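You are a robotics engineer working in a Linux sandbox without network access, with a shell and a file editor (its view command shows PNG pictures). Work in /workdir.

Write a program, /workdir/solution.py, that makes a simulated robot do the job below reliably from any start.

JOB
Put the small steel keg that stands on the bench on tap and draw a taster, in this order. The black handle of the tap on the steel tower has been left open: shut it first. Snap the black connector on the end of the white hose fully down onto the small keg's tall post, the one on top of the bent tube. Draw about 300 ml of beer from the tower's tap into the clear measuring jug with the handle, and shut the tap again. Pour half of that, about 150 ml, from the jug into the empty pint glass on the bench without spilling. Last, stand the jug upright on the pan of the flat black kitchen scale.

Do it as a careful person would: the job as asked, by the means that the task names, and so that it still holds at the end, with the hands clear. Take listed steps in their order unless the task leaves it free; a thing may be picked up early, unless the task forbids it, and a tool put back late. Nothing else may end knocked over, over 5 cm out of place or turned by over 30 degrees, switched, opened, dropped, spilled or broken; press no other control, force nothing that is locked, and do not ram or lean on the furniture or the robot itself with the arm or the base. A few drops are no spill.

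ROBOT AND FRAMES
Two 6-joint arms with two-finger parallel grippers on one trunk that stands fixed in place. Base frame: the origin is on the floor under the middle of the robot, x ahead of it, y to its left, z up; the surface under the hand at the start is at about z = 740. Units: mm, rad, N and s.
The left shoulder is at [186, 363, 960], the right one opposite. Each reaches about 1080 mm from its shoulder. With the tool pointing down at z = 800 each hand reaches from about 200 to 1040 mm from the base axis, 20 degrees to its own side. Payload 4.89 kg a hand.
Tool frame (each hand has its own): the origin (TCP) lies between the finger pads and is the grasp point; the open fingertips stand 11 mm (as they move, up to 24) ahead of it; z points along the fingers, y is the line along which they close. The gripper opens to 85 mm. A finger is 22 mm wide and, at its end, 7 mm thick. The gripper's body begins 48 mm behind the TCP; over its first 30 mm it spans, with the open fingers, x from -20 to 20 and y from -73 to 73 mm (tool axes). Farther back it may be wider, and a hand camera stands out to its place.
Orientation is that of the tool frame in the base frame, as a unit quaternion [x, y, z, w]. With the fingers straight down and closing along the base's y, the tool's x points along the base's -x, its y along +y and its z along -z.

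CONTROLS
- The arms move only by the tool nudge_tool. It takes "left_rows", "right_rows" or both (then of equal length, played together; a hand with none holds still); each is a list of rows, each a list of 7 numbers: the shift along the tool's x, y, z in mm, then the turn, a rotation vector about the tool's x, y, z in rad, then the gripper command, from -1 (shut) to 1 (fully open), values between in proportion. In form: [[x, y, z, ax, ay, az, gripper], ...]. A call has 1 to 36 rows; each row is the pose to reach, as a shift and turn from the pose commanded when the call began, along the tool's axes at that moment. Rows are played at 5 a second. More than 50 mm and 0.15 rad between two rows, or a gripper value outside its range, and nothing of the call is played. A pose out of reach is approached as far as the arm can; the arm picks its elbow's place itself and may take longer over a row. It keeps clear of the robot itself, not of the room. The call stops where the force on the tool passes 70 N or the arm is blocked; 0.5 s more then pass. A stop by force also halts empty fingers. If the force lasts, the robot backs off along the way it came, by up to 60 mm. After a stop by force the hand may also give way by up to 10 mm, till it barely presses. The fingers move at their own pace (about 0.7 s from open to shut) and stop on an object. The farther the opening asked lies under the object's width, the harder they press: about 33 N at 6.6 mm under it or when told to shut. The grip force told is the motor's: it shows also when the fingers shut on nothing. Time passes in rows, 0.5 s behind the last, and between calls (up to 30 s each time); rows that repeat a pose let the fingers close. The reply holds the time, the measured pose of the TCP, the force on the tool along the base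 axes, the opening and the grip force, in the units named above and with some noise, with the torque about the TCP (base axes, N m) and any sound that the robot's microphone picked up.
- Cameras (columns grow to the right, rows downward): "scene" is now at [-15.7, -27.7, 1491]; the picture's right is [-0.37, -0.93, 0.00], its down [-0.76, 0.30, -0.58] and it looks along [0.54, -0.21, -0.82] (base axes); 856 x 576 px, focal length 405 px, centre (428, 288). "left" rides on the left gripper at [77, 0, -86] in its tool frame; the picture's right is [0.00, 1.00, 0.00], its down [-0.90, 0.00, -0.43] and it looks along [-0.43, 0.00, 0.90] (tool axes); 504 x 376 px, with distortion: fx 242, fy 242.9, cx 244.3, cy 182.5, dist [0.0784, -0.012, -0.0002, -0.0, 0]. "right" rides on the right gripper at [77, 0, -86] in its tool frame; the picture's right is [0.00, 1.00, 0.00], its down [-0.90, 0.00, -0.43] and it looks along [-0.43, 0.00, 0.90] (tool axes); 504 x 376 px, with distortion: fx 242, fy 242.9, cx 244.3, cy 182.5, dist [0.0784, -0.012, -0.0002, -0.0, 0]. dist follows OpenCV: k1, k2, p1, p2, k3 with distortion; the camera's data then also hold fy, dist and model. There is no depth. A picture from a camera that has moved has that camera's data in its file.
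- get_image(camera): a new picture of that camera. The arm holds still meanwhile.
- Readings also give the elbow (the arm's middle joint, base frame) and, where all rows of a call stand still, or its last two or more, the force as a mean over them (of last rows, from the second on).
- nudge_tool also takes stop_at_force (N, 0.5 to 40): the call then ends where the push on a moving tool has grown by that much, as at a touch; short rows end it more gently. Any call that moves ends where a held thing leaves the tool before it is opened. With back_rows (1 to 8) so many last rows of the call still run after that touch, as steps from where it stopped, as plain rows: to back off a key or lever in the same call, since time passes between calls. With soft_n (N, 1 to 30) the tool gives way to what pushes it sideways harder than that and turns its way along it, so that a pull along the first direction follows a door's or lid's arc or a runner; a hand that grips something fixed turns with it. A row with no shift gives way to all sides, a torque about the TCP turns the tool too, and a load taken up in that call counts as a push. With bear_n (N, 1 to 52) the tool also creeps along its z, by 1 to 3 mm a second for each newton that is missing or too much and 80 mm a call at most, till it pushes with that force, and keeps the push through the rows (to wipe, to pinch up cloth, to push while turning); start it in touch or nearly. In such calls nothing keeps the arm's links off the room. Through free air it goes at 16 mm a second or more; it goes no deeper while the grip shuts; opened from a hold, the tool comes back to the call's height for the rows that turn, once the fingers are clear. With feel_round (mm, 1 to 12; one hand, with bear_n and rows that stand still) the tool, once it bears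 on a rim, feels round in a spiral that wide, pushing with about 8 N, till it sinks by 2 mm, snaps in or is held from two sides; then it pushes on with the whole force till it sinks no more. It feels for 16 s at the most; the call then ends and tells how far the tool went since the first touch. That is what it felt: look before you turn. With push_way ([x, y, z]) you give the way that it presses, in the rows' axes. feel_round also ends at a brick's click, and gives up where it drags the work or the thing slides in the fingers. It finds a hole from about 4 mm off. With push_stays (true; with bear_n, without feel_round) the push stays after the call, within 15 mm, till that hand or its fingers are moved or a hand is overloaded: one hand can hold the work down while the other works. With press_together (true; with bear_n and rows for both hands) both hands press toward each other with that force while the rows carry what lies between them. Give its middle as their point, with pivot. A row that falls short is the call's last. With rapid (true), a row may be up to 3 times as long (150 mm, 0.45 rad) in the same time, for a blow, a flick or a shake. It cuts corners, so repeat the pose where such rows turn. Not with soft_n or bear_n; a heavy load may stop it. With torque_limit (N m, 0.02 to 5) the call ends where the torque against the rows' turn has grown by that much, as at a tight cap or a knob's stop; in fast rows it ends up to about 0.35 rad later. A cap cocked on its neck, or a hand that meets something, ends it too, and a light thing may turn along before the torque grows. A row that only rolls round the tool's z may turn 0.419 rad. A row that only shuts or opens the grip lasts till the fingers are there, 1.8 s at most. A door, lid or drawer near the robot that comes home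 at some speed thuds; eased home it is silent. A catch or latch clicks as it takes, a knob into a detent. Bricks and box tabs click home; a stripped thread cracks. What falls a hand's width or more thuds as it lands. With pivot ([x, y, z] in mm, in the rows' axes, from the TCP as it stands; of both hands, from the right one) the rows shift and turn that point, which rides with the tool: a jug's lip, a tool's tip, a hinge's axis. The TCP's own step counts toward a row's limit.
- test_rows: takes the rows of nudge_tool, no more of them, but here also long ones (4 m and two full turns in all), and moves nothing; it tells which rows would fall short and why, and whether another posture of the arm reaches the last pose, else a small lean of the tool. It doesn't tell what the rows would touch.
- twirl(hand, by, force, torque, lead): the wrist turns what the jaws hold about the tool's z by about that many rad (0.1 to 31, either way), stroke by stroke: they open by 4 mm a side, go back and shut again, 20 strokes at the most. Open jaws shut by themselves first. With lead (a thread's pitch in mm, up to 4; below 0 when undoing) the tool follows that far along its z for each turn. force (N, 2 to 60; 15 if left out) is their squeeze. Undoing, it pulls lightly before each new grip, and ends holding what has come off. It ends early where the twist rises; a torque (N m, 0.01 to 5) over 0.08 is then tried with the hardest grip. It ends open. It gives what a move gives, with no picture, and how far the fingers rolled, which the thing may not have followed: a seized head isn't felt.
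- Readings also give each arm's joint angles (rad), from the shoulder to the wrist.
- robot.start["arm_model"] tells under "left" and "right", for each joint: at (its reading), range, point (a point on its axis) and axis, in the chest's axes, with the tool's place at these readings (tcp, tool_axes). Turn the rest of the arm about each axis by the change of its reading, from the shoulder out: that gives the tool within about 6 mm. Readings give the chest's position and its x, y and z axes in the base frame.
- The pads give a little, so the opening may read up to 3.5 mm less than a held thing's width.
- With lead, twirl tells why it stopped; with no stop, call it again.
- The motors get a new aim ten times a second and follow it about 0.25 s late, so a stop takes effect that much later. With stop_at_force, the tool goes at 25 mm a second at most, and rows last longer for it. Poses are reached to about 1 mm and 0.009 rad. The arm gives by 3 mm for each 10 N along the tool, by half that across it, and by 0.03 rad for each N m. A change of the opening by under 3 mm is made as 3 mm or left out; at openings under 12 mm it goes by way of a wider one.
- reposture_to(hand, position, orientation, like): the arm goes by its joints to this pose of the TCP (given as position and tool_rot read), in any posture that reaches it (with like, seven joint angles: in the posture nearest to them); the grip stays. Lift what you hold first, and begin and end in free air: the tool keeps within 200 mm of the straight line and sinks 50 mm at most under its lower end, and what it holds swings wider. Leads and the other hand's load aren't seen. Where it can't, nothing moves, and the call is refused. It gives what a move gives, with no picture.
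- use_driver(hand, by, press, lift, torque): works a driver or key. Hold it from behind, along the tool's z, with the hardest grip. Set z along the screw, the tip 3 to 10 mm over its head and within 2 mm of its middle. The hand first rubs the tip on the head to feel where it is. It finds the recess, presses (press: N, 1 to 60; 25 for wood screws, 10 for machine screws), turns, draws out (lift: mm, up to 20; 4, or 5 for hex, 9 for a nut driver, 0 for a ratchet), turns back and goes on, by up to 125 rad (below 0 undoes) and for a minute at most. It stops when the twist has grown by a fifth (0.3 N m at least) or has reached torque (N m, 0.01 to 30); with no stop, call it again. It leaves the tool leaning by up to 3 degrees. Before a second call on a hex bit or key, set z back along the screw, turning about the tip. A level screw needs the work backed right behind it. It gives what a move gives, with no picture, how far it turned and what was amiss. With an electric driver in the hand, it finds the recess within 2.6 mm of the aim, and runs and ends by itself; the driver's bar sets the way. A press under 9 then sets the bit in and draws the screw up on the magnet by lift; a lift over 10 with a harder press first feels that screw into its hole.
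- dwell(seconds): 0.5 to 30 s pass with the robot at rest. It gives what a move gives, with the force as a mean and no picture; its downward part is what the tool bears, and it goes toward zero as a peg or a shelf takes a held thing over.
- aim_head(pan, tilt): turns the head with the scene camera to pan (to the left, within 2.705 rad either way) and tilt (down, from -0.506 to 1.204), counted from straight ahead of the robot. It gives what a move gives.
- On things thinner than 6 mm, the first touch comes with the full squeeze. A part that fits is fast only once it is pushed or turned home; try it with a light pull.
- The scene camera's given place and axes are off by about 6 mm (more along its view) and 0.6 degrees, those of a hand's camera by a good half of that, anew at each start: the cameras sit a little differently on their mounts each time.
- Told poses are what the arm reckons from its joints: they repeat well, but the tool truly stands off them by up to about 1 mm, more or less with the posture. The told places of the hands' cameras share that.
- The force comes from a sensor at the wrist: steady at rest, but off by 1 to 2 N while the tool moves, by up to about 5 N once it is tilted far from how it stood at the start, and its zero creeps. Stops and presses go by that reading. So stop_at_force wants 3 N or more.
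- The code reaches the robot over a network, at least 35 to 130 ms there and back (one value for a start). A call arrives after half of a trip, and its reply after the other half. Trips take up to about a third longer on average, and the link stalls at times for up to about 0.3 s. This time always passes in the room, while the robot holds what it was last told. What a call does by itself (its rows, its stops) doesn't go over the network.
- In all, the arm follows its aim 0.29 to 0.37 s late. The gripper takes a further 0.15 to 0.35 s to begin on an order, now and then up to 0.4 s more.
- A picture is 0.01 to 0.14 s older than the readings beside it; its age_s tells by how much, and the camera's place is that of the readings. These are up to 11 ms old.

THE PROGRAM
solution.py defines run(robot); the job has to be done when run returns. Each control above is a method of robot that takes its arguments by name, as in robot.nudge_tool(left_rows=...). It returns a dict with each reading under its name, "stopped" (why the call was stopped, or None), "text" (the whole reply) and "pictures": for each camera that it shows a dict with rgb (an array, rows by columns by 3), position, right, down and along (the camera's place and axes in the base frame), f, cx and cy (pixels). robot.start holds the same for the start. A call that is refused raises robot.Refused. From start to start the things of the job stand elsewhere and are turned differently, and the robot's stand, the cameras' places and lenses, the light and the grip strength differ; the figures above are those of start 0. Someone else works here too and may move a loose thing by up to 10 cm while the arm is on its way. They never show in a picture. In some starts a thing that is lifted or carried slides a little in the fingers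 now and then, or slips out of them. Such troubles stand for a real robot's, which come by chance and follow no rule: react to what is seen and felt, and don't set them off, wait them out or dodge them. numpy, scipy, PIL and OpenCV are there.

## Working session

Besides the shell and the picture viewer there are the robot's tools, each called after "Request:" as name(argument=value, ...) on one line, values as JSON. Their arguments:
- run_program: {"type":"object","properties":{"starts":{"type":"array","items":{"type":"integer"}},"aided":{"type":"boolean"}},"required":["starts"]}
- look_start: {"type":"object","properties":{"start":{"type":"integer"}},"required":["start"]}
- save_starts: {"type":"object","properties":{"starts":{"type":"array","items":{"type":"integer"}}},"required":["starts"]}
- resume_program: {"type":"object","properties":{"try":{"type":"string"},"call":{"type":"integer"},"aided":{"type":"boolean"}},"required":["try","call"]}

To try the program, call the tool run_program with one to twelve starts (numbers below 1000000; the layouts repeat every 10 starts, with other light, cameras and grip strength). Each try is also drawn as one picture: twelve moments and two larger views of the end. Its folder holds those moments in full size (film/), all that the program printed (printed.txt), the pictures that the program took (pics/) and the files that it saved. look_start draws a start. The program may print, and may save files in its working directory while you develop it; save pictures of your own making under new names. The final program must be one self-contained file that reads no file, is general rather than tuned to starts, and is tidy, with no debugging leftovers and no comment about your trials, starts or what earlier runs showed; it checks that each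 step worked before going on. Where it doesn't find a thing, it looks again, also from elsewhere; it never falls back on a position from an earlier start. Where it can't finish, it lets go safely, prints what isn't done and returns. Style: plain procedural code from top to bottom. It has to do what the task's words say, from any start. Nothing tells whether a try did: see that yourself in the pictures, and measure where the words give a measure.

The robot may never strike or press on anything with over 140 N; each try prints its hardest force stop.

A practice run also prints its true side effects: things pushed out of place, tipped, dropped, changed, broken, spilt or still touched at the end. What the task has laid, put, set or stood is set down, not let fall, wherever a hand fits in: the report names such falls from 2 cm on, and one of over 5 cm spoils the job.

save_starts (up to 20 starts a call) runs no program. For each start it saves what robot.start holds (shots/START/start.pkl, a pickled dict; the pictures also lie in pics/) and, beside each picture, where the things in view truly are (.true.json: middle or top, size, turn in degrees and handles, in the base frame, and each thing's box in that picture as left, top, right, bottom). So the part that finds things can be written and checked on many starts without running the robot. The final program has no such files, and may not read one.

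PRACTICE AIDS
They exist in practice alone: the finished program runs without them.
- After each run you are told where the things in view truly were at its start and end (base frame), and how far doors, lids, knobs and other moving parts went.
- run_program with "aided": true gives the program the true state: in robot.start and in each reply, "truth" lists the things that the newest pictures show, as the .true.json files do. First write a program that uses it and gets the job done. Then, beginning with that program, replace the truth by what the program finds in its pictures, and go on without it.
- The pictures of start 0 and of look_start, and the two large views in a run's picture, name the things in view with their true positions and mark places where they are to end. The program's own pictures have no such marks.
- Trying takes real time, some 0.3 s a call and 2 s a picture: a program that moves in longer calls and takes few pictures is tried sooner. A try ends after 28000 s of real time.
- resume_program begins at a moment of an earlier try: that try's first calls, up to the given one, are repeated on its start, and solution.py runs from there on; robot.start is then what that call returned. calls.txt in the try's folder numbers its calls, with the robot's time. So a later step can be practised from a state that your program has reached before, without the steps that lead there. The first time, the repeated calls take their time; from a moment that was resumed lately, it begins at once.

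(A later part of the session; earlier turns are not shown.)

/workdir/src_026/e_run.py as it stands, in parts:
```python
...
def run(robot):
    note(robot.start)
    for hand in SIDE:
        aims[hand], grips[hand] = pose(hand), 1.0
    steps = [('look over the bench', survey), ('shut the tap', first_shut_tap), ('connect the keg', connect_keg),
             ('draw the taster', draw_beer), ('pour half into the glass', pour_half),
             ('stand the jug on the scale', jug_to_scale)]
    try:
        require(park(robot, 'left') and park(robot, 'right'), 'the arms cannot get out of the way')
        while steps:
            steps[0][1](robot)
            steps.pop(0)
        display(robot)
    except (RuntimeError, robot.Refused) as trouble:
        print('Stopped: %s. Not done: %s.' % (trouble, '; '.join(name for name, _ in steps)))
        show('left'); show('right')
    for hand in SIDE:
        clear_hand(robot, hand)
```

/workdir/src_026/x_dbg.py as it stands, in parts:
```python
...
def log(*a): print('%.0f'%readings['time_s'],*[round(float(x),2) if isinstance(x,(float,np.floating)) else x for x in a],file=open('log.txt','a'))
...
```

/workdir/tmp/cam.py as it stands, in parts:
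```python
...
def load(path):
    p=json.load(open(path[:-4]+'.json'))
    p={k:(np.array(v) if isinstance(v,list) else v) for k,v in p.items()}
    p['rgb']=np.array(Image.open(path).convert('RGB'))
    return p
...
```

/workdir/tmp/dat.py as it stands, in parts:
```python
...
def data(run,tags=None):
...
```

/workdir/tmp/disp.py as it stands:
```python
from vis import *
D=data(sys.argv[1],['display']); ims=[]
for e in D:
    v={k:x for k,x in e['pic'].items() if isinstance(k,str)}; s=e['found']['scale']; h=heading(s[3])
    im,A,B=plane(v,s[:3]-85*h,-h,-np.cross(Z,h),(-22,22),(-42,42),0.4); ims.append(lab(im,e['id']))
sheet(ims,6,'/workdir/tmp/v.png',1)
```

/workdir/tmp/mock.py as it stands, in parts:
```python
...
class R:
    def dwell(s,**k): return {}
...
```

Request:
run_program(starts=[131,133,140,146,148,152], aided=false)

```text
start 131: the program ran to its end; ended at 542 s after 317 calls; force stops 0; side effects: none; picture: runs/035_start131/film.png
truly, at the start (base frame, mm): tap handle middle [788.0, 150.0, 1074.0], turned to 32.0 degrees (shut 0.0, open 32.0); small keg beer post middle [480.0, -70.0, 1194.0], turned to 0.0 degrees (shut 0.0, open 180.0); measuring jug middle [295.0, 171.0, 812.0], turned -3.0 degrees; pint glass middle [437.0, 501.0, 815.0], turned 180.0 degrees; kitchen scale pan top [358.0, -470.0, 758.0], turned -90.0 degrees; small keg gas post middle [516.0, -32.0, 1081.0], turned to 0.0 degrees (shut 0.0, open 180.0); small keg clamp swing bolt middle [507.0, -91.0, 1057.0], turned to 0.1 degrees (shut 0.0, open 95.0); small keg clamp middle [492.0, -45.0, 1057.0], turned -98.0 degrees; small keg clamp wing nut middle [538.0, -96.0, 1057.0], turned to 4.8 degrees (shut 0.0, open 2520.0); small keg clamp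 jaw middle [530.0, -48.0, 1057.0], turned to -0.2 degrees (shut 0.0, open 115.0); small keg cap middle [508.0, -45.0, 983.0], turned 0.0 degrees
truly, at the end (base frame, mm): tap handle middle [820.0, 150.0, 1083.0], turned to 0.0 degrees (shut 0.0, open 32.0); small keg beer post middle [480.0, -70.0, 1194.0], turned to 0.0 degrees (shut 0.0, open 180.0); measuring jug middle [347.0, -483.0, 830.0], turned -133.0 degrees; pint glass middle [437.0, 501.0, 815.0], turned 180.0 degrees; kitchen scale pan top [358.0, -470.0, 758.0], turned -90.0 degrees; black beer disconnect middle [463.0, -81.0, 1213.0], turned -151.0 degrees; black beer disconnect collar middle [479.0, -71.0, 1200.0], slid to -0.0 (shut 0.0, open 4.0)
truly, parts that move: tap handle turns from 0 (shut) to 32 (open) degrees: 32 at the start, -0 to 32 on the way, 0 at the end; small keg beer post turns from 0 (shut) to 180 (open) degrees: 0 at the start, 0 to 0 on the way, 0 at the end; small keg gas post turns from 0 (shut) to 180 (open) degrees: 0 at the start, 0 to 0 on the way, 0 at the end; small keg clamp swing bolt turns from 0 (shut) to 95 (open) degrees: 0.1 at the start, 0.1 to 0.2 on the way, 0.2 at the end; small keg clamp wing nut turns from 0 (shut) to 2520 (open) degrees: 4.8 at the start, 4.8 to 5.7 on the way, 5.7 at the end; small keg clamp jaw turns from 0 (shut) to 115 (open) degrees: -0.2 at the start, -0.2 to -0.2 on the way, -0.2 at the end; regulator knob turns from 0 (shut) to 300 (open) degrees: 0 at the start, 0 to 0 on the way, 0 at the end; gas bottle valve turns from 0 (shut) to 270 (open) degrees: 0 at the start, 0 to 0 on the way, 0 at the end

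start 133: the program ran to its end; ended at 599 s after 329 calls; force stops 0; side effects: none; picture: runs/035_start133/film.png
truly, at the start (base frame, mm): tap handle middle [888.0, 100.0, 1074.0], turned to 32.0 degrees (shut 0.0, open 32.0); small keg beer post middle [580.0, -120.0, 1194.0], turned to 0.0 degrees (shut 0.0, open 180.0); measuring jug middle [363.0, 298.0, 812.0], turned 36.0 degrees; pint glass middle [709.0, 122.0, 815.0], turned -29.0 degrees; kitchen scale pan top [458.0, -520.0, 758.0], turned -90.0 degrees; small keg clamp middle [592.0, -95.0, 1057.0], turned -98.0 degrees; small keg gas post middle [616.0, -82.0, 1081.0], turned to 0.0 degrees (shut 0.0, open 180.0); small keg clamp swing bolt middle [607.0, -141.0, 1057.0], turned to 0.1 degrees (shut 0.0, open 95.0); small keg clamp jaw middle [630.0, -98.0, 1057.0], turned to -0.2 degrees (shut 0.0, open 115.0); small keg clamp wing nut middle [638.0, -146.0, 1057.0], turned to 4.8 degrees (shut 0.0, open 2520.0); small keg cap middle [608.0, -95.0, 983.0], turned 0.0 degrees
truly, at the end (base frame, mm): tap handle middle [920.0, 100.0, 1083.0], turned to 0.0 degrees (shut 0.0, open 32.0); small keg beer post middle [580.0, -120.0, 1194.0], turned to 0.0 degrees (shut 0.0, open 180.0); measuring jug middle [462.0, -504.0, 830.0], turned 75.0 degrees; pint glass middle [709.0, 122.0, 815.0], turned -29.0 degrees; kitchen scale pan top [458.0, -520.0, 758.0], turned -90.0 degrees; black beer disconnect middle [561.0, -127.0, 1213.0], turned -168.0 degrees; black beer disconnect collar middle [579.0, -121.0, 1200.0], slid to -0.0 (shut 0.0, open 4.0)
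truly, parts that move: tap handle turns from 0 (shut) to 32 (open) degrees: 32 at the start, -0 to 32 on the way, 0 at the end; small keg beer post turns from 0 (shut) to 180 (open) degrees: 0 at the start, 0 to 0 on the way, 0 at the end; small keg gas post turns from 0 (shut) to 180 (open) degrees: 0 at the start, 0 to 0 on the way, 0 at the end; small keg clamp swing bolt turns from 0 (shut) to 95 (open) degrees: 0.1 at the start, 0.1 to 0.2 on the way, 0.2 at the end; small keg clamp jaw turns from 0 (shut) to 115 (open) degrees: -0.2 at the start, -0.2 to -0.2 on the way, -0.2 at the end; small keg clamp wing nut turns from 0 (shut) to 2520 (open) degrees: 4.8 at the start, 4.8 to 5.8 on the way, 5.8 at the end; grey gas disconnect collar slides from 0 (shut) to 4 (open) mm: -0 at the start, -0 to -0 on the way, -0 at the end; bleeder pull ring slides from 0 (shut) to 5 (open) mm: -0 at the start, -0 to -0 on the way, -0 at the end

start 140: the program ran to its end; ended at 600 s after 326 calls; force stops 0; side effects: none; picture: runs/035_start140/film.png
truly, at the start (base frame, mm): tap handle middle [788.0, 150.0, 1074.0], turned to 32.0 degrees (shut 0.0, open 32.0); small keg beer post middle [480.0, -70.0, 1194.0], turned to 0.0 degrees (shut 0.0, open 180.0); measuring jug middle [270.0, 73.0, 812.0], turned -116.0 degrees; pint glass middle [571.0, 159.0, 815.0], turned 94.0 degrees; kitchen scale pan top [358.0, -470.0, 758.0], turned -90.0 degrees; small keg gas post middle [516.0, -32.0, 1081.0], turned to 0.0 degrees (shut 0.0, open 180.0); small keg clamp swing bolt middle [507.0, -91.0, 1057.0], turned to 0.1 degrees (shut 0.0, open 95.0); small keg clamp middle [492.0, -45.0, 1057.0], turned -98.0 degrees; small keg clamp wing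 nut middle [538.0, -96.0, 1057.0], turned to 4.8 degrees (shut 0.0, open 2520.0); small keg clamp jaw middle [530.0, -48.0, 1057.0], turned to -0.2 degrees (shut 0.0, open 115.0); small keg cap middle [508.0, -45.0, 983.0], turned 0.0 degrees
truly, at the end (base frame, mm): tap handle middle [820.0, 150.0, 1083.0], turned to 0.0 degrees (shut 0.0, open 32.0); small keg beer post middle [480.0, -70.0, 1194.0], turned to 0.0 degrees (shut 0.0, open 180.0); measuring jug middle [346.0, -482.0, 830.0], turned -132.0 degrees; pint glass middle [571.0, 159.0, 815.0], turned 94.0 degrees; kitchen scale pan top [358.0, -470.0, 758.0], turned -90.0 degrees; black beer disconnect middle [464.0, -83.0, 1213.0], turned -142.0 degrees; black beer disconnect collar middle [479.0, -71.0, 1200.0], slid to -0.0 (shut 0.0, open 4.0)
truly, parts that move: tap handle turns from 0 (shut) to 32 (open) degrees: 32 at the start, -0 to 32 on the way, 0 at the end; small keg beer post turns from 0 (shut) to 180 (open) degrees: 0 at the start, 0 to 0 on the way, 0 at the end; small keg gas post turns from 0 (shut) to 180 (open) degrees: 0 at the start, 0 to 0 on the way, 0 at the end; small keg clamp swing bolt turns from 0 (shut) to 95 (open) degrees: 0.1 at the start, 0.1 to 0.2 on the way, 0.2 at the end; small keg clamp wing nut turns from 0 (shut) to 2520 (open) degrees: 4.8 at the start, 4.8 to 5.2 on the way, 5.2 at the end; small keg clamp jaw turns from 0 (shut) to 115 (open) degrees: -0.2 at the start, -0.2 to -0.2 on the way, -0.2 at the end; regulator knob turns from 0 (shut) to 300 (open) degrees: 0 at the start, 0 to 0 on the way, 0 at the end; gas bottle valve turns from 0 (shut) to 270 (open) degrees: 0 at the start, 0 to 0 on the way, 0 at the end

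start 146: the program ran to its end; ended at 549 s after 307 calls; force stops 0; side effects: none; picture: runs/035_start146/film.png
truly, at the start (base frame, mm): tap handle middle [788.0, 150.0, 1074.0], turned to 32.0 degrees (shut 0.0, open 32.0); small keg beer post middle [480.0, -70.0, 1194.0], turned to 0.0 degrees (shut 0.0, open 180.0); measuring jug middle [271.0, 222.0, 812.0], turned -61.0 degrees; pint glass middle [619.0, 170.0, 815.0], turned -136.0 degrees; kitchen scale pan top [358.0, -470.0, 758.0], turned -90.0 degrees; small keg clamp swing bolt middle [507.0, -91.0, 1057.0], turned to 0.1 degrees (shut 0.0, open 95.0); small keg gas post middle [516.0, -32.0, 1081.0], turned to 0.0 degrees (shut 0.0, open 180.0); small keg clamp middle [492.0, -45.0, 1057.0], turned -98.0 degrees; small keg clamp wing nut middle [538.0, -96.0, 1057.0], turned to 4.8 degrees (shut 0.0, open 2520.0); small keg clamp jaw middle [530.0, -48.0, 1057.0], turned to -0.2 degrees (shut 0.0, open 115.0); small keg cap middle [508.0, -45.0, 983.0], turned 0.0 degrees
truly, at the end (base frame, mm): tap handle middle [820.0, 150.0, 1083.0], turned to 0.0 degrees (shut 0.0, open 32.0); small keg beer post middle [480.0, -70.0, 1194.0], turned to 0.0 degrees (shut 0.0, open 180.0); measuring jug middle [344.0, -482.0, 830.0], turned -133.0 degrees; pint glass middle [619.0, 170.0, 815.0], turned -136.0 degrees; kitchen scale pan top [358.0, -470.0, 758.0], turned -90.0 degrees; black beer disconnect middle [463.0, -81.0, 1213.0], turned -151.0 degrees; black beer disconnect collar middle [479.0, -71.0, 1200.0], slid to -0.0 (shut 0.0, open 4.0)
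truly, parts that move: tap handle turns from 0 (shut) to 32 (open) degrees: 32 at the start, -0 to 32 on the way, 0 at the end; small keg beer post turns from 0 (shut) to 180 (open) degrees: 0 at the start, 0 to 0 on the way, 0 at the end; small keg clamp swing bolt turns from 0 (shut) to 95 (open) degrees: 0.1 at the start, 0.1 to 0.2 on the way, 0.2 at the end; small keg gas post turns from 0 (shut) to 180 (open) degrees: 0 at the start, 0 to 0 on the way, -0 at the end; small keg clamp wing nut turns from 0 (shut) to 2520 (open) degrees: 4.8 at the start, 4.8 to 5.5 on the way, 5.5 at the end; small keg clamp jaw turns from 0 (shut) to 115 (open) degrees: -0.2 at the start, -0.2 to -0.2 on the way, -0.2 at the end; regulator knob turns from 0 (shut) to 300 (open) degrees: 0 at the start, 0 to 0 on the way, 0 at the end; gas bottle valve turns from 0 (shut) to 270 (open) degrees: 0 at the start, 0 to 0 on the way, 0 at the end

start 148: the program ran to its end; ended at 465 s after 279 calls; force stops 0; side effects: none; picture: runs/035_start148/film.png
truly, at the start (base frame, mm): tap handle middle [838.0, 150.0, 1074.0], turned to 32.0 degrees (shut 0.0, open 32.0); small keg beer post middle [530.0, -70.0, 1194.0], turned to 0.0 degrees (shut 0.0, open 180.0); measuring jug middle [400.0, 184.0, 812.0], turned -90.0 degrees; pint glass middle [680.0, 378.0, 815.0], turned -13.0 degrees; kitchen scale pan top [408.0, -470.0, 758.0], turned -90.0 degrees; small keg gas post middle [566.0, -32.0, 1081.0], turned to 0.0 degrees (shut 0.0, open 180.0); small keg clamp middle [542.0, -45.0, 1057.0], turned -98.0 degrees; small keg clamp swing bolt middle [557.0, -91.0, 1057.0], turned to 0.1 degrees (shut 0.0, open 95.0); small keg clamp jaw middle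 [580.0, -48.0, 1057.0], turned to -0.2 degrees (shut 0.0, open 115.0); small keg clamp wing nut middle [588.0, -96.0, 1057.0], turned to 4.8 degrees (shut 0.0, open 2520.0); small keg cap middle [558.0, -45.0, 983.0], turned 0.0 degrees
truly, at the end (base frame, mm): tap handle middle [870.0, 150.0, 1083.0], turned to 0.0 degrees (shut 0.0, open 32.0); small keg beer post middle [530.0, -70.0, 1194.0], turned to 0.0 degrees (shut 0.0, open 180.0); measuring jug middle [411.0, -455.0, 830.0], turned 74.0 degrees; pint glass middle [680.0, 378.0, 815.0], turned -13.0 degrees; kitchen scale pan top [408.0, -470.0, 758.0], turned -90.0 degrees; black beer disconnect middle [512.0, -79.0, 1213.0], turned -163.0 degrees; black beer disconnect collar middle [529.0, -71.0, 1200.0], slid to -0.0 (shut 0.0, open 4.0)
truly, parts that move: tap handle turns from 0 (shut) to 32 (open) degrees: 32 at the start, -0 to 32 on the way, 0 at the end; small keg beer post turns from 0 (shut) to 180 (open) degrees: 0 at the start, 0 to 0 on the way, 0 at the end; small keg gas post turns from 0 (shut) to 180 (open) degrees: 0 at the start, 0 to 0 on the way, 0 at the end; small keg clamp swing bolt turns from 0 (shut) to 95 (open) degrees: 0.1 at the start, 0.1 to 0.2 on the way, 0.2 at the end; small keg clamp jaw turns from 0 (shut) to 115 (open) degrees: -0.2 at the start, -0.2 to -0.2 on the way, -0.2 at the end; small keg clamp wing nut turns from 0 (shut) to 2520 (open) degrees: 4.8 at the start, 4.8 to 5.3 on the way, 5.3 at the end; regulator knob turns from 0 (shut) to 300 (open) degrees: 0 at the start, 0 to 0 on the way, 0 at the end; gas shut-off lever turns from 0 (shut) to 90 (open) degrees: 0 at the start, 0 to 0 on the way, 0 at the end

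start 152: the program ran to its end; ended at 486 s after 275 calls; force stops 0; side effects: none; picture: runs/035_start152/film.png
truly, at the start (base frame, mm): tap handle middle [788.0, 150.0, 1074.0], turned to 32.0 degrees (shut 0.0, open 32.0); small keg beer post middle [480.0, -70.0, 1194.0], turned to 0.0 degrees (shut 0.0, open 180.0); measuring jug middle [391.0, 264.0, 812.0], turned 172.0 degrees; pint glass middle [623.0, 167.0, 815.0], turned -92.0 degrees; kitchen scale pan top [358.0, -470.0, 758.0], turned -90.0 degrees; small keg gas post middle [516.0, -32.0, 1081.0], turned to 0.0 degrees (shut 0.0, open 180.0); small keg clamp swing bolt middle [507.0, -91.0, 1057.0], turned to 0.1 degrees (shut 0.0, open 95.0); small keg clamp middle [492.0, -45.0, 1057.0], turned -98.0 degrees; small keg clamp wing nut middle [538.0, -96.0, 1057.0], turned to 4.8 degrees (shut 0.0, open 2520.0); small keg clamp jaw middle [530.0, -48.0, 1057.0], turned to -0.2 degrees (shut 0.0, open 115.0); small keg cap middle [508.0, -45.0, 983.0], turned 0.0 degrees
truly, at the end (base frame, mm): tap handle middle [820.0, 150.0, 1083.0], turned to 0.0 degrees (shut 0.0, open 32.0); small keg beer post middle [480.0, -70.0, 1194.0], turned to 0.0 degrees (shut 0.0, open 180.0); measuring jug middle [360.0, -454.0, 830.0], turned 74.0 degrees; pint glass middle [623.0, 167.0, 815.0], turned -92.0 degrees; kitchen scale pan top [358.0, -470.0, 758.0], turned -90.0 degrees; black beer disconnect middle [464.0, -82.0, 1213.0], turned -145.0 degrees; black beer disconnect collar middle [479.0, -71.0, 1200.0], slid to -0.0 (shut 0.0, open 4.0)
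truly, parts that move: tap handle turns from 0 (shut) to 32 (open) degrees: 32 at the start, -0 to 32 on the way, 0 at the end; small keg beer post turns from 0 (shut) to 180 (open) degrees: 0 at the start, 0 to 0 on the way, 0 at the end; small keg gas post turns from 0 (shut) to 180 (open) degrees: 0 at the start, 0 to 0 on the way, 0 at the end; small keg clamp swing bolt turns from 0 (shut) to 95 (open) degrees: 0.1 at the start, 0.1 to 0.2 on the way, 0.2 at the end; small keg clamp wing nut turns from 0 (shut) to 2520 (open) degrees: 4.8 at the start, 4.8 to 5.1 on the way, 5.1 at the end; small keg clamp jaw turns from 0 (shut) to 115 (open) degrees: -0.2 at the start, -0.2 to -0.2 on the way, -0.2 at the end; regulator knob turns from 0 (shut) to 300 (open) degrees: 0 at the start, 0 to 0 on the way, 0 at the end; gas bottle valve turns from 0 (shut) to 270 (open) degrees: 0 at the start, 0 to 0 on the way, 0 at the end
```

```bash
cd /workdir; cp solution.py tmp/solution_035.py; rm -rf src_035; cp -r src src_035; for s in 131 133 140 146 148 152; do echo == $s; grep -E "GONE|CARRYSTOP|rested|poured|contents|pour heading|MISSED|NO TOUCH|AGAIN|scalenear|final|None|watch|seated depth" runs/035_start$s/log.txt | cut -c1-120; done; cd tmp; python3 disp.py 035
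```

```text
== 131
216 seated depth 18.65
246 contents 150.91
277 watch [-2.91  0.1   0.  ] 0.16
332 contents 409.83
381 contents 291.58
381 pour heading 250.0 0 25.0 0.0
391 poured -6.12
399 rested [397.59 370.87 740.  ] -1.92
423 contents 324.2
423 pour heading 250.0 0 25.0 0.0
455 poured 50.97
506 contents 238.57
520 scalenear [ 341.36 -468.77  758.     -0.01] 0.61
533 final [-2.15 -3.74  0.  ] 0.38
== 133
302 seated depth 19.12
335 contents 36.74
374 watch [-0.46 -1.15  0.  ] 0.17
428 contents 295.66
468 contents 340.51
468 pour heading 100.0 0 11.09 15.96
502 poured 187.56
553 contents 216.15
569 scalenear [ 437.2  -519.69  758.      0.  ] 0.51
588 final [0.27 3.68 0.  ] 0.33
== 140
204 seated depth 18.77
243 contents 10.23
265 rested [334.04 147.55 740.  ] -0.01
287 contents 139.69
323 watch [2.31 0.66 0.  ] 0.11
379 contents 344.59
433 contents 333.37
433 pour heading 180.0 0 25.0 0.0
467 poured 163.1
520 contents 199.84
526 CARRYSTOP p [235.7, -160.2, 896.8] F [0.6, 0.4, 3.2] w 5.9 row 1 (right hand): the held thing left the tool; 
526 rested [273.28  28.89 740.  ] -2.14
526 GONE p [235.7, -160.2, 896.8] F [0.6, 0.4, 3.2] w 5.9 row 1 (right hand): the held thing left the tool; 
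564 contents 196.78
577 scalenear [ 338.33 -468.37  758.     -0.  ] 0.61
591 final [-0.61 -2.38  0.  ] 0.43
== 146
254 seated depth 18.42
287 contents 80.57
324 watch [3.46 0.53 0.  ] 0.09
377 contents 368.03
418 contents 362.94
418 pour heading 150.0 0 15.92 11.29
451 poured 168.2
513 contents 172.31
528 scalenear [ 336.48 -470.53  758.      0.01] 0.63
540 final [-1.53 -1.65  0.  ] 0.26
== 148
196 seated depth 19.9
226 contents 23.49
254 watch [-0.04 -2.38  0.  ] 0.14
303 contents 315.03
347 contents 428.18
347 pour heading 130.0 50 11.33 60.0
347 convey [604.71 465.96 820.  ] 130.0 None
381 poured 139.65
432 contents 173.33
446 scalenear [ 388.83 -470.29  758.     -0.  ] 0.56
457 final [0.22 2.06 0.  ] 0.42
== 152
194 seated depth 18.42
228 contents 65.28
263 watch [2.82 2.3  0.  ] 0.14
317 contents 339.49
362 contents 309.93
362 pour heading 130.0 50 11.33 50.55
362 convey [549.11 255.68 820.  ] 130.0 None
397 poured 193.68
448 contents 282.41
463 scalenear [ 336.64 -470.39  758.      0.  ] 0.45
476 final [-0.33  1.69  0.  ] 0.24
```

View /workdir/tmp/v.png

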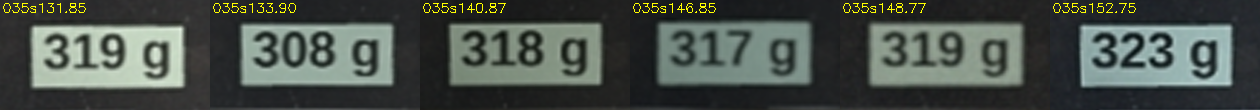

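```bash
cd /workdir/tmp; cat > t_mom.py <<'EOF'
import pickle,glob,numpy as np,sys
from scipy.spatial.transform import Rotation
np.set_printoptions(precision=3,suppress=True,linewidth=200)
for d in sorted(glob.glob('/workdir/runs/035_*')):
    D=pickle.load(open(d+'/data.pkl','rb')); out=[]
    for e in D:
        if e['tag']!='jughand': continue
        r=e['r']
        h='left' if r['left_width']>35 and r['left_width']<56 and r['left_grip_force']>5 else 'right'
        R=Rotation.from_quat(r[h+'_tool_rot']).as_matrix()
        if R[2,2]>-0.99: out.append('T'); continue
        m=R.T@np.array(r[h+'_moment']); out.append('%s%.0f/%.0f'%(h[0],abs(m[0])/0.079/0.00981,-r[h+'_contact_force'][2]/0.00981))
    print(d[-3:],' '.join(out))
print([k for k in r])
EOF
python3 t_mom.py
```

```text
131 l76/265 l182/112 l208/163 l103/133 l174/143 l51/183 l54/51 l228/82 l462/479 l492/408 l571/428 l476/428 l399/438 l685/398 l529/479 l407/510 l477/408 T l571/398 l510/499 l583/367 T T T T T T T l335/336 l310/357 l268/275 l374/214 r326/489 r392/347 r284/438 r276/449 r387/418 r334/408 r420/418
133 l111/153 l110/163 l248/122 l189/112 l178/102 l232/173 l233/112 l121/122 l440/408 l624/438 l563/408 l523/387 l534/459 l558/367 T T T T T T T l422/245 l399/245 l367/285 l376/265 r484/306 r304/326 r326/347 r388/377 r248/306 r269/316 r420/316
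140 l87/143 l84/122 l84/163 l205/133 l141/204 l246/214 l362/214 l220/153 l391/214 l96/153 l159/204 l44/245 l83/122 l377/459 l560/408 l542/438 l474/428 l424/418 l423/449 l387/550 l376/398 l606/469 T T T T T T T l428/285 l292/234 l274/306 r269/306 r215/-357 r265/265 r289/224 r400/224 r271/234 r357/265 r329/234
146 l121/194 l323/153 l207/153 l185/183 l236/102 l154/102 l92/163 l72/112 l141/194 l402/479 l449/347 l544/438 l499/357 l383/571 l402/459 l461/438 T T T T T T T l260/296 l254/285 l277/255 l318/285 l201/357 l308/326 l317/347 l405/234 r333/336 r374/336 r479/255 r477/316 r503/316 r436/336 r328/316
148 l105/92 l127/61 l150/51 l115/122 l197/31 l183/153 l652/438 l677/438 l727/449 l634/520 l633/449 l673/418 l649/540 l537/336 l474/377 T T T T T T T l556/204 l527/255 l388/265 l385/285 l425/285 l423/265 r259/234 r282/285 r168/245 r271/143 r254/183 r286/255 r261/245
152 l173/122 l130/133 l68/112 l4/112 l91/133 l172/153 l238/112 l387/459 l401/438 l480/469 l546/489 l424/347 l327/438 l439/520 l355/469 T T T T T T T l304/224 l415/336 l181/234 l344/347 r381/438 r335/316 r322/347 r271/306 r284/336 r295/336 r391/336
['stopped', 'time_s', 'left_position', 'left_tool_rot', 'left_contact_force', 'left_moment', 'left_width', 'left_grip_force', 'left_joint angles', 'left_elbow', 'right_position', 'right_tool_rot', 'right_contact_force', 'right_moment', 'right_width', 'right_grip_force', 'right_joint angles', 'right_elbow', 'chest position', 'chest axes', 'head pan, tilt', "left joints allow a turn about the tool's z of", "right joints allow a turn about the tool's z of", 'left_mean force', 'right_mean force', 'stopped in row 10 (right hand)', 'the right tool went since the first touch', 'heard', 'stopped in row 9 (left hand)', 'stopped in row 7 (left hand)']
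```

```bash
cd /workdir; grep -n "dwell" runs/035_start148/calls.txt | awk '$2>335 && $2<385'; cat > solution.py <<'EOF'
def run(robot):
    for s in [1]*12+[4]*8+[10]*4:
        print(s, round(-robot.dwell(seconds=s)['left_mean force'][2]/0.00981), end=' | ')
EOF
```

```text
189:189 336.1 s dwell
192:192 339.0 s dwell
197:197 347.1 s dwell
202:202 352.8 s dwell
217:217 374.9 s dwell
219:219 380.7 s dwell
```

Request:
resume_program(try="035_start148", call=197)

```text
start 148: the program ran to its end; ended at 444 s after 24 calls; force stops 0; side effects: jug is still touched; picture: runs/036_start148/film.png
truly, at the start (base frame, mm): tap handle middle [838.0, 150.0, 1074.0], turned to 32.0 degrees (shut 0.0, open 32.0); small keg beer post middle [530.0, -70.0, 1194.0], turned to 0.0 degrees (shut 0.0, open 180.0); measuring jug middle [400.0, 184.0, 812.0], turned -90.0 degrees; pint glass middle [680.0, 378.0, 815.0], turned -13.0 degrees; kitchen scale pan top [408.0, -470.0, 758.0], turned -90.0 degrees; small keg gas post middle [566.0, -32.0, 1081.0], turned to 0.0 degrees (shut 0.0, open 180.0); small keg clamp middle [542.0, -45.0, 1057.0], turned -98.0 degrees; small keg clamp swing bolt middle [557.0, -91.0, 1057.0], turned to 0.1 degrees (shut 0.0, open 95.0); small keg clamp jaw middle [580.0, -48.0, 1057.0], turned to -0.2 degrees (shut 0.0, open 115.0); small keg clamp wing nut middle [588.0, -96.0, 1057.0], turned to 4.8 degrees (shut 0.0, open 2520.0); small keg cap middle [558.0, -45.0, 983.0], turned 0.0 degrees
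truly, at the end (base frame, mm): tap handle middle [870.0, 150.0, 1083.0], turned to 0.0 degrees (shut 0.0, open 32.0); small keg beer post middle [530.0, -70.0, 1194.0], turned to 0.0 degrees (shut 0.0, open 180.0); measuring jug middle [475.0, 387.0, 829.0], turned 131.0 degrees; pint glass middle [680.0, 378.0, 815.0], turned -13.0 degrees; kitchen scale pan top [408.0, -470.0, 758.0], turned -90.0 degrees; grey gas disconnect middle [579.0, 500.0, 753.0], turned -90.0 degrees; grey gas disconnect collar middle [596.0, 515.0, 753.0], slid to -0.0 (shut 0.0, open 4.0); bleeder pull ring middle [691.0, 520.0, 753.0], slid to -0.0 (shut 0.0, open 5.0); red gas hose middle [748.0, 353.0, 813.0]; bleeder valve middle [741.0, 488.0, 753.0], turned -90.0 degrees; bleeder collar middle [766.0, 520.0, 753.0], slid to -0.0 (shut 0.0, open 4.0); black beer disconnect middle [512.0, -79.0, 1213.0], turned -163.0 degrees; black beer disconnect collar middle [529.0, -71.0, 1200.0], slid to -0.0 (shut 0.0, open 4.0)
truly, parts that move: tap handle turns from 0 (shut) to 32 (open) degrees: 32 at the start, -0 to 32 on the way, 0 at the end; small keg beer post turns from 0 (shut) to 180 (open) degrees: 0 at the start, 0 to 0 on the way, 0 at the end; small keg gas post turns from 0 (shut) to 180 (open) degrees: 0 at the start, 0 to 0 on the way, 0 at the end; small keg clamp swing bolt turns from 0 (shut) to 95 (open) degrees: 0.1 at the start, 0.1 to 0.2 on the way, 0.2 at the end; small keg clamp jaw turns from 0 (shut) to 115 (open) degrees: -0.2 at the start, -0.2 to -0.2 on the way, -0.2 at the end; small keg clamp wing nut turns from 0 (shut) to 2520 (open) degrees: 4.8 at the start, 4.8 to 5.3 on the way, 5.3 at the end; regulator knob turns from 0 (shut) to 300 (open) degrees: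 0 at the start, 0 to 0 on the way, 0 at the end; gas shut-off lever turns from 0 (shut) to 90 (open) degrees: 0 at the start, 0 to 0 on the way, 0 at the end
1 545 | 1 550 | 1 547 | 1 554 | 1 551 | 1 556 | 1 555 | 1 556 | 1 556 | 1 555 | 1 556 | 1 559 | 4 560 | 4 556 | 4 546 | 4 545 | 4 545 | 4 544 | 4 541 | 4 542 | 10 548 | 10 541 | 10 534 | 10 530 |
```

```bash
cd /workdir; cp tmp/solution_035.py solution.py; cat > tmp/t_moved.py <<'EOF'
import glob,re,numpy as np
for f in sorted(glob.glob('/workdir/runs/0[23]*/log.txt')):
    J=[];P=[];bad=[]
    for l in open(f):
        w=l.split()
        if len(w)<2: continue
        v=[np.array(x.split(),float) for x in re.findall(r'\[([-\d\. e+]+)\]',l)]
        if w[1]=='jug' and len(v)==2 and float(w[-1])>0.25: J.append(v[1][:2])
        if w[1]=='connector' and len(v)==2 and float(w[-1])>0.45: P.append(v[1][:2])
        if w[1]=='jugnear' and (np.linalg.norm(v[0])>12 or float(w[-1])<0.4): bad.append(l.strip())
        if w[1]=='plugnear' and P and (np.linalg.norm(v[0][:2]-P[-1])>10 or float(w[-1])<0.4): bad.append(l.strip())
    d=np.linalg.norm(J[0]-J[1]) if len(J)>1 else -1
    if d>10 or bad: print(f[14:26],'%.0f'%d,bad[:3])
EOF
python3 tmp/t_moved.py; ls runs | wc -l
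```

```text
026_start44/ 0 ['239 jugnear [ 4.12 -5.36  0.  ] -0.01']
034_start140 0 ['227 jugnear [7.36 8.7  0.  ] 0.06']
83
```

```bash
cd /workdir; awk '$1>=205 && $1<=262' runs/034_start140/log.txt | cut -c1-150; echo; awk '$1>=220 && $1<=265' runs/026_start44/log.txt | cut -c1-150; echo;  awk '$1>=210 && $1<=250' runs/035_start140/log.txt | cut -c1-150
```

```text
207 seated [-8.66 -0.47 -0.15  0.01  0.    2.98] 0.67
207 seated depth 18.66
217 glass [571.42 158.85 889.  ] [569.96 158.37 889.  ] 0.85
222 jug [274.13  84.88 885.  ] [274.04  84.6  740.    -2.02] 0.78
222 here {1: 49.888346837888605, -1: 51.97838518227965} onward [40, 40]
227 jugnear [7.36 8.7  0.  ] 0.06
231 jug [274.04  84.6  885.  ] [272.34  -3.65 740.    -2.04] 0.57
235 jug [272.34  -3.65 885.  ] [272.76  -3.45 740.    -2.04] 0.76
235 here {1: 30.519074248785287, -1: 50.31314593845019} onward [40, 40]
240 jugnear [1.18 1.34 0.  ] 0.86
250 held [ 1.54 -0.06  0.45  0.   -0.01  0.  ] 0.73
252 contents 26.54
252 convey [764.35 160.21 758.  ] 149.54 49
259 held [  1.65  -0.12 -13.98   0.    -0.07   0.  ] 0.88
259 convey [374.13 107.45 740.  ] -133.91 4
261 held [  1.44  -0.28 -14.17   0.    -0.07   0.  ] 0.88

225 glass [467.19 267.35 889.  ] [467.01 267.43 889.  ] 0.83
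229 jug [314.91 519.63 885.  ] [314.86 519.73 740.    -1.43] 0.78
229 here {1: 37.54515424738551, -1: 37.54515424738551} onward [40, 40]
239 jugnear [ 4.12 -5.36  0.  ] -0.01
247 jug [314.86 519.73 885.  ] [326.93 443.86 740.    -1.46] 0.49
251 jug [326.93 443.86 885.  ] [328.05 444.95 740.    -1.46] 0.78
251 here {1: -inf, -1: 49.86533810248568} onward [40, 40]
255 jugnear [0.55 0.23 0.  ] 0.83
265 held [ 1.54 -0.1  -0.64  0.   -0.01  0.  ] 0.82

214 glass [569.91 158.32 889.  ] [571.54 159.01 889.  ] 0.85
221 jug [274.04  85.07 885.  ] [273.85  84.89 740.    -2.02] 0.79
221 here {1: 49.987942271168606, -1: 51.82970119991951}
231 jugnear [2.56 4.18 0.  ] 0.86
241 held [ 1.28  0.17 -0.72  0.   -0.03  0.  ] 0.76
243 contents 10.23
243 convey [766.45 163.35 758.  ] 139.5 64
250 held [ 1.43  0.27 -0.52  0.   -0.03  0.  ] 0.73
```

```bash
cd /workdir; python3 - <<'EOF'
s=open('solution.py').read()
s=s.replace(" ('pour half into the glass', pour_half),","")
open('solution.py','w').write(s)
EOF
grep -n "steps = " -A3 solution.py
```

```text
401:    guess, steps = np.array(guess, float), np.array(steps, float)
402-    counts = np.round(np.array(spans) / (steps + 1e-9))
403-    cells = np.stack(np.meshgrid(*[np.arange(-n, n + 1) for n in counts]), axis=-1).reshape(-1, len(steps))
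404-    scores = np.hstack([score(views, model, guess + some * steps, reach)
--
1259:    stride, steps = np.array([25, 25, np.pi / 12]), list(itertools.product((-1, 0, 1), repeat=3))
1260-    goal, start = np.array([*foot[:2], angle]), np.array([*here[:2], now])
1261-    first = np.round((start - goal) / stride).astype(int)
1262-    least = min(2, *(room_for(hand, [hovering(*end)], hold) - 6 for end in ((here, now), (foot, angle))))
--
1597:    steps = [('look over the bench', survey), ('shut the tap', first_shut_tap), ('connect the keg', connect_keg),
1598-             ('draw the taster', draw_beer),
1599-             ('stand the jug on the scale', jug_to_scale)]
1600-    try:
```

Request:
run_program(starts=[154,155,157,159], aided=true)

```text
start 154: the program ran to its end; ended at 403 s after 231 calls; force stops 0; side effects: none; picture: runs/037_start154/film.png
truly, at the start (base frame, mm): tap handle middle [788.0, 200.0, 1074.0], turned to 32.0 degrees (shut 0.0, open 32.0); small keg beer post middle [480.0, -20.0, 1194.0], turned to 0.0 degrees (shut 0.0, open 180.0); measuring jug middle [319.0, 505.0, 812.0], turned -82.0 degrees; pint glass middle [468.0, 266.0, 815.0], turned 82.0 degrees; kitchen scale pan top [358.0, -420.0, 758.0], turned -90.0 degrees; small keg clamp swing bolt middle [507.0, -41.0, 1057.0], turned to 0.1 degrees (shut 0.0, open 95.0); small keg gas post middle [516.0, 18.0, 1081.0], turned to 0.0 degrees (shut 0.0, open 180.0); small keg clamp middle [492.0, 5.0, 1057.0], turned -98.0 degrees; small keg clamp wing nut middle [538.0, -46.0, 1057.0], turned to 4.8 degrees (shut 0.0, open 2520.0); small keg clamp jaw middle [530.0, 2.0, 1057.0], turned to -0.2 degrees (shut 0.0, open 115.0); small keg cap middle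 [508.0, 5.0, 983.0], turned 0.0 degrees
truly, at the end (base frame, mm): tap handle middle [820.0, 200.0, 1083.0], turned to 0.0 degrees (shut 0.0, open 32.0); small keg beer post middle [480.0, -20.0, 1194.0], turned to 0.0 degrees (shut 0.0, open 180.0); measuring jug middle [349.0, -434.0, 830.0], turned -120.0 degrees; pint glass middle [468.0, 266.0, 815.0], turned 82.0 degrees; kitchen scale pan top [358.0, -420.0, 758.0], turned -90.0 degrees; black beer disconnect middle [463.0, -31.0, 1213.0], turned -153.0 degrees
truly, parts that move: tap handle turns from 0 (shut) to 32 (open) degrees: 32 at the start, -0 to 32 on the way, 0 at the end; small keg beer post turns from 0 (shut) to 180 (open) degrees: 0 at the start, 0 to 0 on the way, 0 at the end; small keg clamp swing bolt turns from 0 (shut) to 95 (open) degrees: 0.1 at the start, 0.1 to 0.2 on the way, 0.2 at the end; small keg gas post turns from 0 (shut) to 180 (open) degrees: 0 at the start, 0 to 0 on the way, 0 at the end; small keg clamp wing nut turns from 0 (shut) to 2520 (open) degrees: 4.8 at the start, 4.8 to 5.1 on the way, 5.1 at the end; small keg clamp jaw turns from 0 (shut) to 115 (open) degrees: -0.2 at the start, -0.2 to -0.2 on the way, -0.2 at the end; regulator knob turns from 0 (shut) to 300 (open) degrees: 0 at the start, 0 to 0 on the way, 0 at the end; gas bottle valve turns from 0 (shut) to 270 (open) degrees: 0 at the start, 0 to 0 on the way, 0 at the end

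start 155: the program ran to its end; ended at 448 s after 262 calls; force stops 0; side effects: none; picture: runs/037_start155/film.png
truly, at the start (base frame, mm): tap handle middle [838.0, 200.0, 1074.0], turned to 32.0 degrees (shut 0.0, open 32.0); small keg beer post middle [530.0, -20.0, 1194.0], turned to 0.0 degrees (shut 0.0, open 180.0); measuring jug middle [323.0, 135.0, 812.0], turned 150.0 degrees; pint glass middle [586.0, 205.0, 815.0], turned 0.0 degrees; kitchen scale pan top [408.0, -420.0, 758.0], turned -90.0 degrees; small keg clamp swing bolt middle [557.0, -41.0, 1057.0], turned to 0.1 degrees (shut 0.0, open 95.0); small keg clamp middle [542.0, 5.0, 1057.0], turned -98.0 degrees; small keg gas post middle [566.0, 18.0, 1081.0], turned to 0.0 degrees (shut 0.0, open 180.0); small keg clamp wing nut middle [588.0, -46.0, 1057.0], turned to 4.8 degrees (shut 0.0, open 2520.0); small keg clamp jaw middle [580.0, 2.0, 1057.0], turned to -0.2 degrees (shut 0.0, open 115.0); small keg cap middle [558.0, 5.0, 983.0], turned 0.0 degrees
truly, at the end (base frame, mm): tap handle middle [870.0, 200.0, 1083.0], turned to 0.0 degrees (shut 0.0, open 32.0); small keg beer post middle [530.0, -20.0, 1194.0], turned to 0.0 degrees (shut 0.0, open 180.0); measuring jug middle [411.0, -407.0, 830.0], turned 75.0 degrees; pint glass middle [586.0, 205.0, 815.0], turned 0.0 degrees; kitchen scale pan top [408.0, -420.0, 758.0], turned -90.0 degrees
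truly, parts that move: tap handle turns from 0 (shut) to 32 (open) degrees: 32 at the start, -0 to 32 on the way, 0 at the end; small keg beer post turns from 0 (shut) to 180 (open) degrees: 0 at the start, 0 to 0 on the way, 0 at the end; small keg clamp swing bolt turns from 0 (shut) to 95 (open) degrees: 0.1 at the start, 0.1 to 0.2 on the way, 0.2 at the end; small keg gas post turns from 0 (shut) to 180 (open) degrees: 0 at the start, 0 to 0 on the way, 0 at the end; small keg clamp wing nut turns from 0 (shut) to 2520 (open) degrees: 4.8 at the start, 4.8 to 5.2 on the way, 5.2 at the end; small keg clamp jaw turns from 0 (shut) to 115 (open) degrees: -0.2 at the start, -0.2 to -0.2 on the way, -0.2 at the end; regulator knob turns from 0 (shut) to 300 (open) degrees: 0 at the start, 0 to 0 on the way, 0 at the end; black beer disconnect collar slides from 0 (shut) to 4 (open) mm: -0 at the start, -0 to -0 on the way, -0 at the end

start 157: the program ran to its end; ended at 404 s after 231 calls; force stops 0; side effects: none; picture: runs/037_start157/film.png
truly, at the start (base frame, mm): tap handle middle [838.0, 150.0, 1074.0], turned to 32.0 degrees (shut 0.0, open 32.0); small keg beer post middle [530.0, -70.0, 1194.0], turned to 0.0 degrees (shut 0.0, open 180.0); measuring jug middle [302.0, 342.0, 812.0], turned 78.0 degrees; pint glass middle [522.0, 216.0, 815.0], turned 162.0 degrees; kitchen scale pan top [408.0, -470.0, 758.0], turned -90.0 degrees; small keg gas post middle [566.0, -32.0, 1081.0], turned to 0.0 degrees (shut 0.0, open 180.0); small keg clamp middle [542.0, -45.0, 1057.0], turned -98.0 degrees; small keg clamp swing bolt middle [557.0, -91.0, 1057.0], turned to 0.1 degrees (shut 0.0, open 95.0); small keg clamp wing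 nut middle [588.0, -96.0, 1057.0], turned to 4.8 degrees (shut 0.0, open 2520.0); small keg clamp jaw middle [580.0, -48.0, 1057.0], turned to -0.2 degrees (shut 0.0, open 115.0); small keg cap middle [558.0, -45.0, 983.0], turned 0.0 degrees
truly, at the end (base frame, mm): tap handle middle [870.0, 150.0, 1083.0], turned to 0.0 degrees (shut 0.0, open 32.0); small keg beer post middle [530.0, -70.0, 1194.0], turned to 0.0 degrees (shut 0.0, open 180.0); measuring jug middle [412.0, -455.0, 830.0], turned 74.0 degrees; pint glass middle [522.0, 216.0, 815.0], turned 162.0 degrees; kitchen scale pan top [408.0, -470.0, 758.0], turned -90.0 degrees; black beer disconnect middle [513.0, -81.0, 1213.0], turned -152.0 degrees; black beer disconnect collar middle [529.0, -71.0, 1200.0], slid to -0.0 (shut 0.0, open 4.0)
truly, parts that move: tap handle turns from 0 (shut) to 32 (open) degrees: 32 at the start, -0 to 32 on the way, 0 at the end; small keg beer post turns from 0 (shut) to 180 (open) degrees: 0 at the start, 0 to 0 on the way, 0 at the end; small keg gas post turns from 0 (shut) to 180 (open) degrees: 0 at the start, 0 to 0 on the way, -0 at the end; small keg clamp swing bolt turns from 0 (shut) to 95 (open) degrees: 0.1 at the start, 0.1 to 0.2 on the way, 0.2 at the end; small keg clamp wing nut turns from 0 (shut) to 2520 (open) degrees: 4.8 at the start, 4.8 to 5.2 on the way, 5.2 at the end; small keg clamp jaw turns from 0 (shut) to 115 (open) degrees: -0.2 at the start, -0.2 to -0.2 on the way, -0.2 at the end; regulator knob turns from 0 (shut) to 300 (open) degrees: 0 at the start, 0 to 0 on the way, 0 at the end; grey gas disconnect collar slides from 0 (shut) to 4 (open) mm: -0 at the start, -0 to -0 on the way, -0 at the end

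start 159: the program ran to its end; ended at 408 s after 232 calls; force stops 0; side effects: none; picture: runs/037_start159/film.png
truly, at the start (base frame, mm): tap handle middle [788.0, 150.0, 1074.0], turned to 32.0 degrees (shut 0.0, open 32.0); small keg beer post middle [480.0, -70.0, 1194.0], turned to 0.0 degrees (shut 0.0, open 180.0); measuring jug middle [301.0, 327.0, 812.0], turned 11.0 degrees; pint glass middle [440.0, 464.0, 815.0], turned -6.0 degrees; kitchen scale pan top [358.0, -470.0, 758.0], turned -90.0 degrees; small keg gas post middle [516.0, -32.0, 1081.0], turned to 0.0 degrees (shut 0.0, open 180.0); small keg clamp middle [492.0, -45.0, 1057.0], turned -98.0 degrees; small keg clamp swing bolt middle [507.0, -91.0, 1057.0], turned to 0.1 degrees (shut 0.0, open 95.0); small keg clamp jaw middle [530.0, -48.0, 1057.0], turned to -0.2 degrees (shut 0.0, open 115.0); small keg clamp wing nut middle [538.0, -96.0, 1057.0], turned to 4.8 degrees (shut 0.0, open 2520.0); small keg cap middle [508.0, -45.0, 983.0], turned 0.0 degrees
truly, at the end (base frame, mm): tap handle middle [820.0, 150.0, 1083.0], turned to 0.0 degrees (shut 0.0, open 32.0); small keg beer post middle [480.0, -70.0, 1194.0], turned to 0.0 degrees (shut 0.0, open 180.0); measuring jug middle [343.0, -482.0, 830.0], turned -134.0 degrees; pint glass middle [440.0, 464.0, 815.0], turned -6.0 degrees; kitchen scale pan top [358.0, -470.0, 758.0], turned -90.0 degrees; black beer disconnect middle [465.0, -84.0, 1213.0], turned -138.0 degrees; black beer disconnect collar middle [479.0, -71.0, 1200.0], slid to -0.0 (shut 0.0, open 4.0)
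truly, parts that move: tap handle turns from 0 (shut) to 32 (open) degrees: 32 at the start, -0 to 32 on the way, 0 at the end; small keg beer post turns from 0 (shut) to 180 (open) degrees: 0 at the start, 0 to 0 on the way, 0 at the end; small keg gas post turns from 0 (shut) to 180 (open) degrees: 0 at the start, 0 to 0 on the way, 0 at the end; small keg clamp swing bolt turns from 0 (shut) to 95 (open) degrees: 0.1 at the start, 0.1 to 0.2 on the way, 0.2 at the end; small keg clamp jaw turns from 0 (shut) to 115 (open) degrees: -0.2 at the start, -0.2 to -0.2 on the way, -0.2 at the end; small keg clamp wing nut turns from 0 (shut) to 2520 (open) degrees: 4.8 at the start, 4.8 to 5.3 on the way, 5.3 at the end; regulator knob turns from 0 (shut) to 300 (open) degrees: 0 at the start, 0 to 0 on the way, 0 at the end; gas bottle valve turns from 0 (shut) to 270 (open) degrees: 0 at the start, 0 to 0 on the way, 0 at the end
```

```bash
cd /workdir; cp tmp/solution_035.py solution.py; grep -hE "flow time|GONE|rested|AGAIN|MISSED" runs/037*/log.txt | cut -c1-100; grep -h "flow time" runs/03[45]*/log.txt | awk '{printf "%s ", $4}'; cd tmp; python3 disp.py 037
```

```text
272 flow time 6.3
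274 flow time 6.3
323 rested [846.12 -80.76 740.  ] 1.57
274 flow time 6.4
269 flow time 6.3
6.2 6.3 6.4 6.2 6.3 6.3 6.3 6.4 6.4 6.3 6.2 6.4 
```

View /workdir/tmp/v.png

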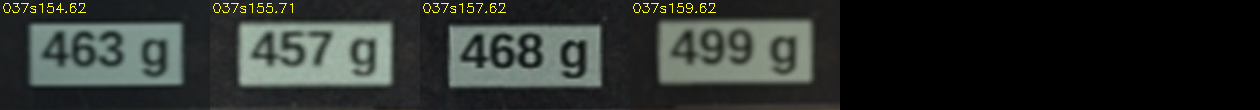

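```bash
cd /workdir; for s in 154 155 157 159; do echo == $s; grep -E " tap |tapangle|shut|tap shift|flow|watch" runs/037_start$s/log.txt | cut -c1-130; done; awk '$1>=300 && $1<=370' runs/037_start155/log.txt | cut -c1-130
```

```text
== 154
85 tap [ 820.16  199.28 1023.     -0.      0.56] 0.51
97 tap shift [0.   0.09 0.  ] 18.9
99 shut p [820.4, 199.4, 1101.7] F [-12.8, 4.3, 2.7] w 18.9  
106 tapangle [ 820.1   200.11 1023.29   -0.      0.  ] 0.67
258 watch [-2.76 -0.07  0.  ] 0.1
264 tap shift [0.   0.42 0.  ] 18.9
272 flow time 6.3
279 tapangle [ 819.78  200.32 1023.24   -0.     -0.  ] 0.68
== 155
86 tap [ 869.37  199.87 1023.      0.01    0.55] 0.5
97 tap shift [-0.    0.19  0.  ] 18.7
99 shut p [870.2, 200.1, 1101.7] F [-8.8, 1.4, -0.2] w 18.7  
106 tapangle [ 869.42  199.48 1023.55    0.01    0.  ] 0.66
259 watch [ 1.1  -0.98  0.  ] 0.13
266 tap shift [ 0.   -0.36 -0.  ] 18.7
274 flow time 6.3
281 tapangle [ 869.01  199.51 1023.34    0.01   -0.01] 0.67
== 157
86 tap [ 870.06  150.58 1023.      0.      0.55] 0.49
97 tap shift [ 0. -0. -0.] 18.8
99 shut p [871.2, 150.4, 1101.1] F [-8.3, 1.6, -1.5] w 18.8  
107 tapangle [ 868.62  151.49 1023.08    0.     -0.  ] 0.68
260 watch [-1.5  -0.94  0.  ] 0.13
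266 tap shift [-0.    0.09  0.  ] 18.8
274 flow time 6.4
282 tapangle [ 869.08  151.1  1023.22    0.     -0.  ] 0.68
== 159
86 tap [ 816.29  149.33 1023.      0.02    0.49] 0.45
97 tap shift [-0.01  0.46  0.  ] 18.6
99 shut p [818.8, 149.4, 1102.7] F [-3.1, 1.1, 4.0] w 18.6  
107 tapangle [ 816.98  151.72 1023.24    0.02    0.03] 0.67
254 watch [-3.15  0.78  0.  ] 0.12
260 tap shift [ 0.   -0.28 -0.  ] 18.6
269 flow time 6.3
276 tapangle [ 817.09  151.4  1023.24    0.02   -0.01] 0.66
306 held [  1.48   0.1  -17.91   0.    -0.01   0.  ] 0.76
306 convey [846.12 -80.76 740.  ] 89.85 26
309 held [  1.47   0.1  -17.84   0.    -0.01   0.  ] 0.77
312 held [  1.47   0.13 -17.93   0.    -0.01   0.  ] 0.79
314 held [  1.49   0.02 -17.8    0.    -0.01   0.  ] 0.75
316 held [  1.4    0.06 -17.69   0.    -0.03   0.  ] 0.75
319 set p [847.0, -2.2, 870.2] F [0.1, 0.0, -1.0] w 48.3 row 9 (left hand):  changed  
323 rested [846.12 -80.76 740.  ] 1.57
330 jug [846.12 -80.76 885.  ] [846.29 -80.   740.     1.61] 0.75
330 here {1: 17.704442980881453, -1: 17.704442980881453}
339 jugnear [-0.65 -1.39  0.  ] 0.78
349 held [ 1.36  0.13 -1.23  0.   -0.03  0.  ] 0.75
350 contents 350.7
350 convey [326.12  39.24 740.  ] 184.07 65
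355 held [ 1.51 -0.04 -0.91  0.   -0.04  0.  ] 0.78
358 held [ 1.27  0.17 -1.13  0.   -0.03  0.  ] 0.74
360 held [ 1.56  0.   -0.97  0.   -0.04  0.  ] 0.7
362 held [ 1.77 -0.11 -1.01  0.   -0.03  0.  ] 0.77
364 held [ 1.33  0.25 -6.1   0.   -0.06  0.  ] 0.86
366 held [ 1.25  0.24 -5.99  0.   -0.07  0.  ] 0.83
368 held [ 1.24  0.23 -5.92  0.   -0.07  0.  ] 0.8
370 held [ 1.25  0.22 -6.    0.   -0.07  0.  ] 0.8
```

```bash
cd /workdir/tmp; cat > t_tapang.py <<'EOF'
import pickle,glob,numpy as np,sys
for d in sorted(glob.glob('/workdir/runs/0[23]*_start*')):
    try: D=pickle.load(open(d+'/data.pkl','rb'))
    except: continue
    out=[]
    for e in D:
        t=e['truth'].get('tap handle')
        if t and e['tag'] in('tapangle',):
            out.append(str({k:v for k,v in t.items() if k not in('name','box','size_mm','size')}) if len(sys.argv)>1 else str([v for k,v in t.items() if 'turn' in k or 'angle' in k or 'joint' in k]))
    if out: print(d[14:],' '.join(out))
EOF
python3 t_tapang.py x | tail -1 | cut -c1-700
```

```text
037_start159 {'centre': [818.0, 150.0, 1083.0], 'handles': [[817.0, 150.0, 1095.0]], 'moves': 'turns', 'axis': [0.0, -1.0, 0.0], 'pivot': [820.0, 150.0, 1023.0], 'now': 2.1, 'shut_open': [0.0, 32.0]} {'centre': [820.0, 150.0, 1083.0], 'handles': [[820.0, 150.0, 1095.0]], 'moves': 'turns', 'axis': [0.0, -1.0, 0.0], 'pivot': [820.0, 150.0, 1023.0], 'now': 0.0, 'shut_open': [0.0, 32.0]}
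```

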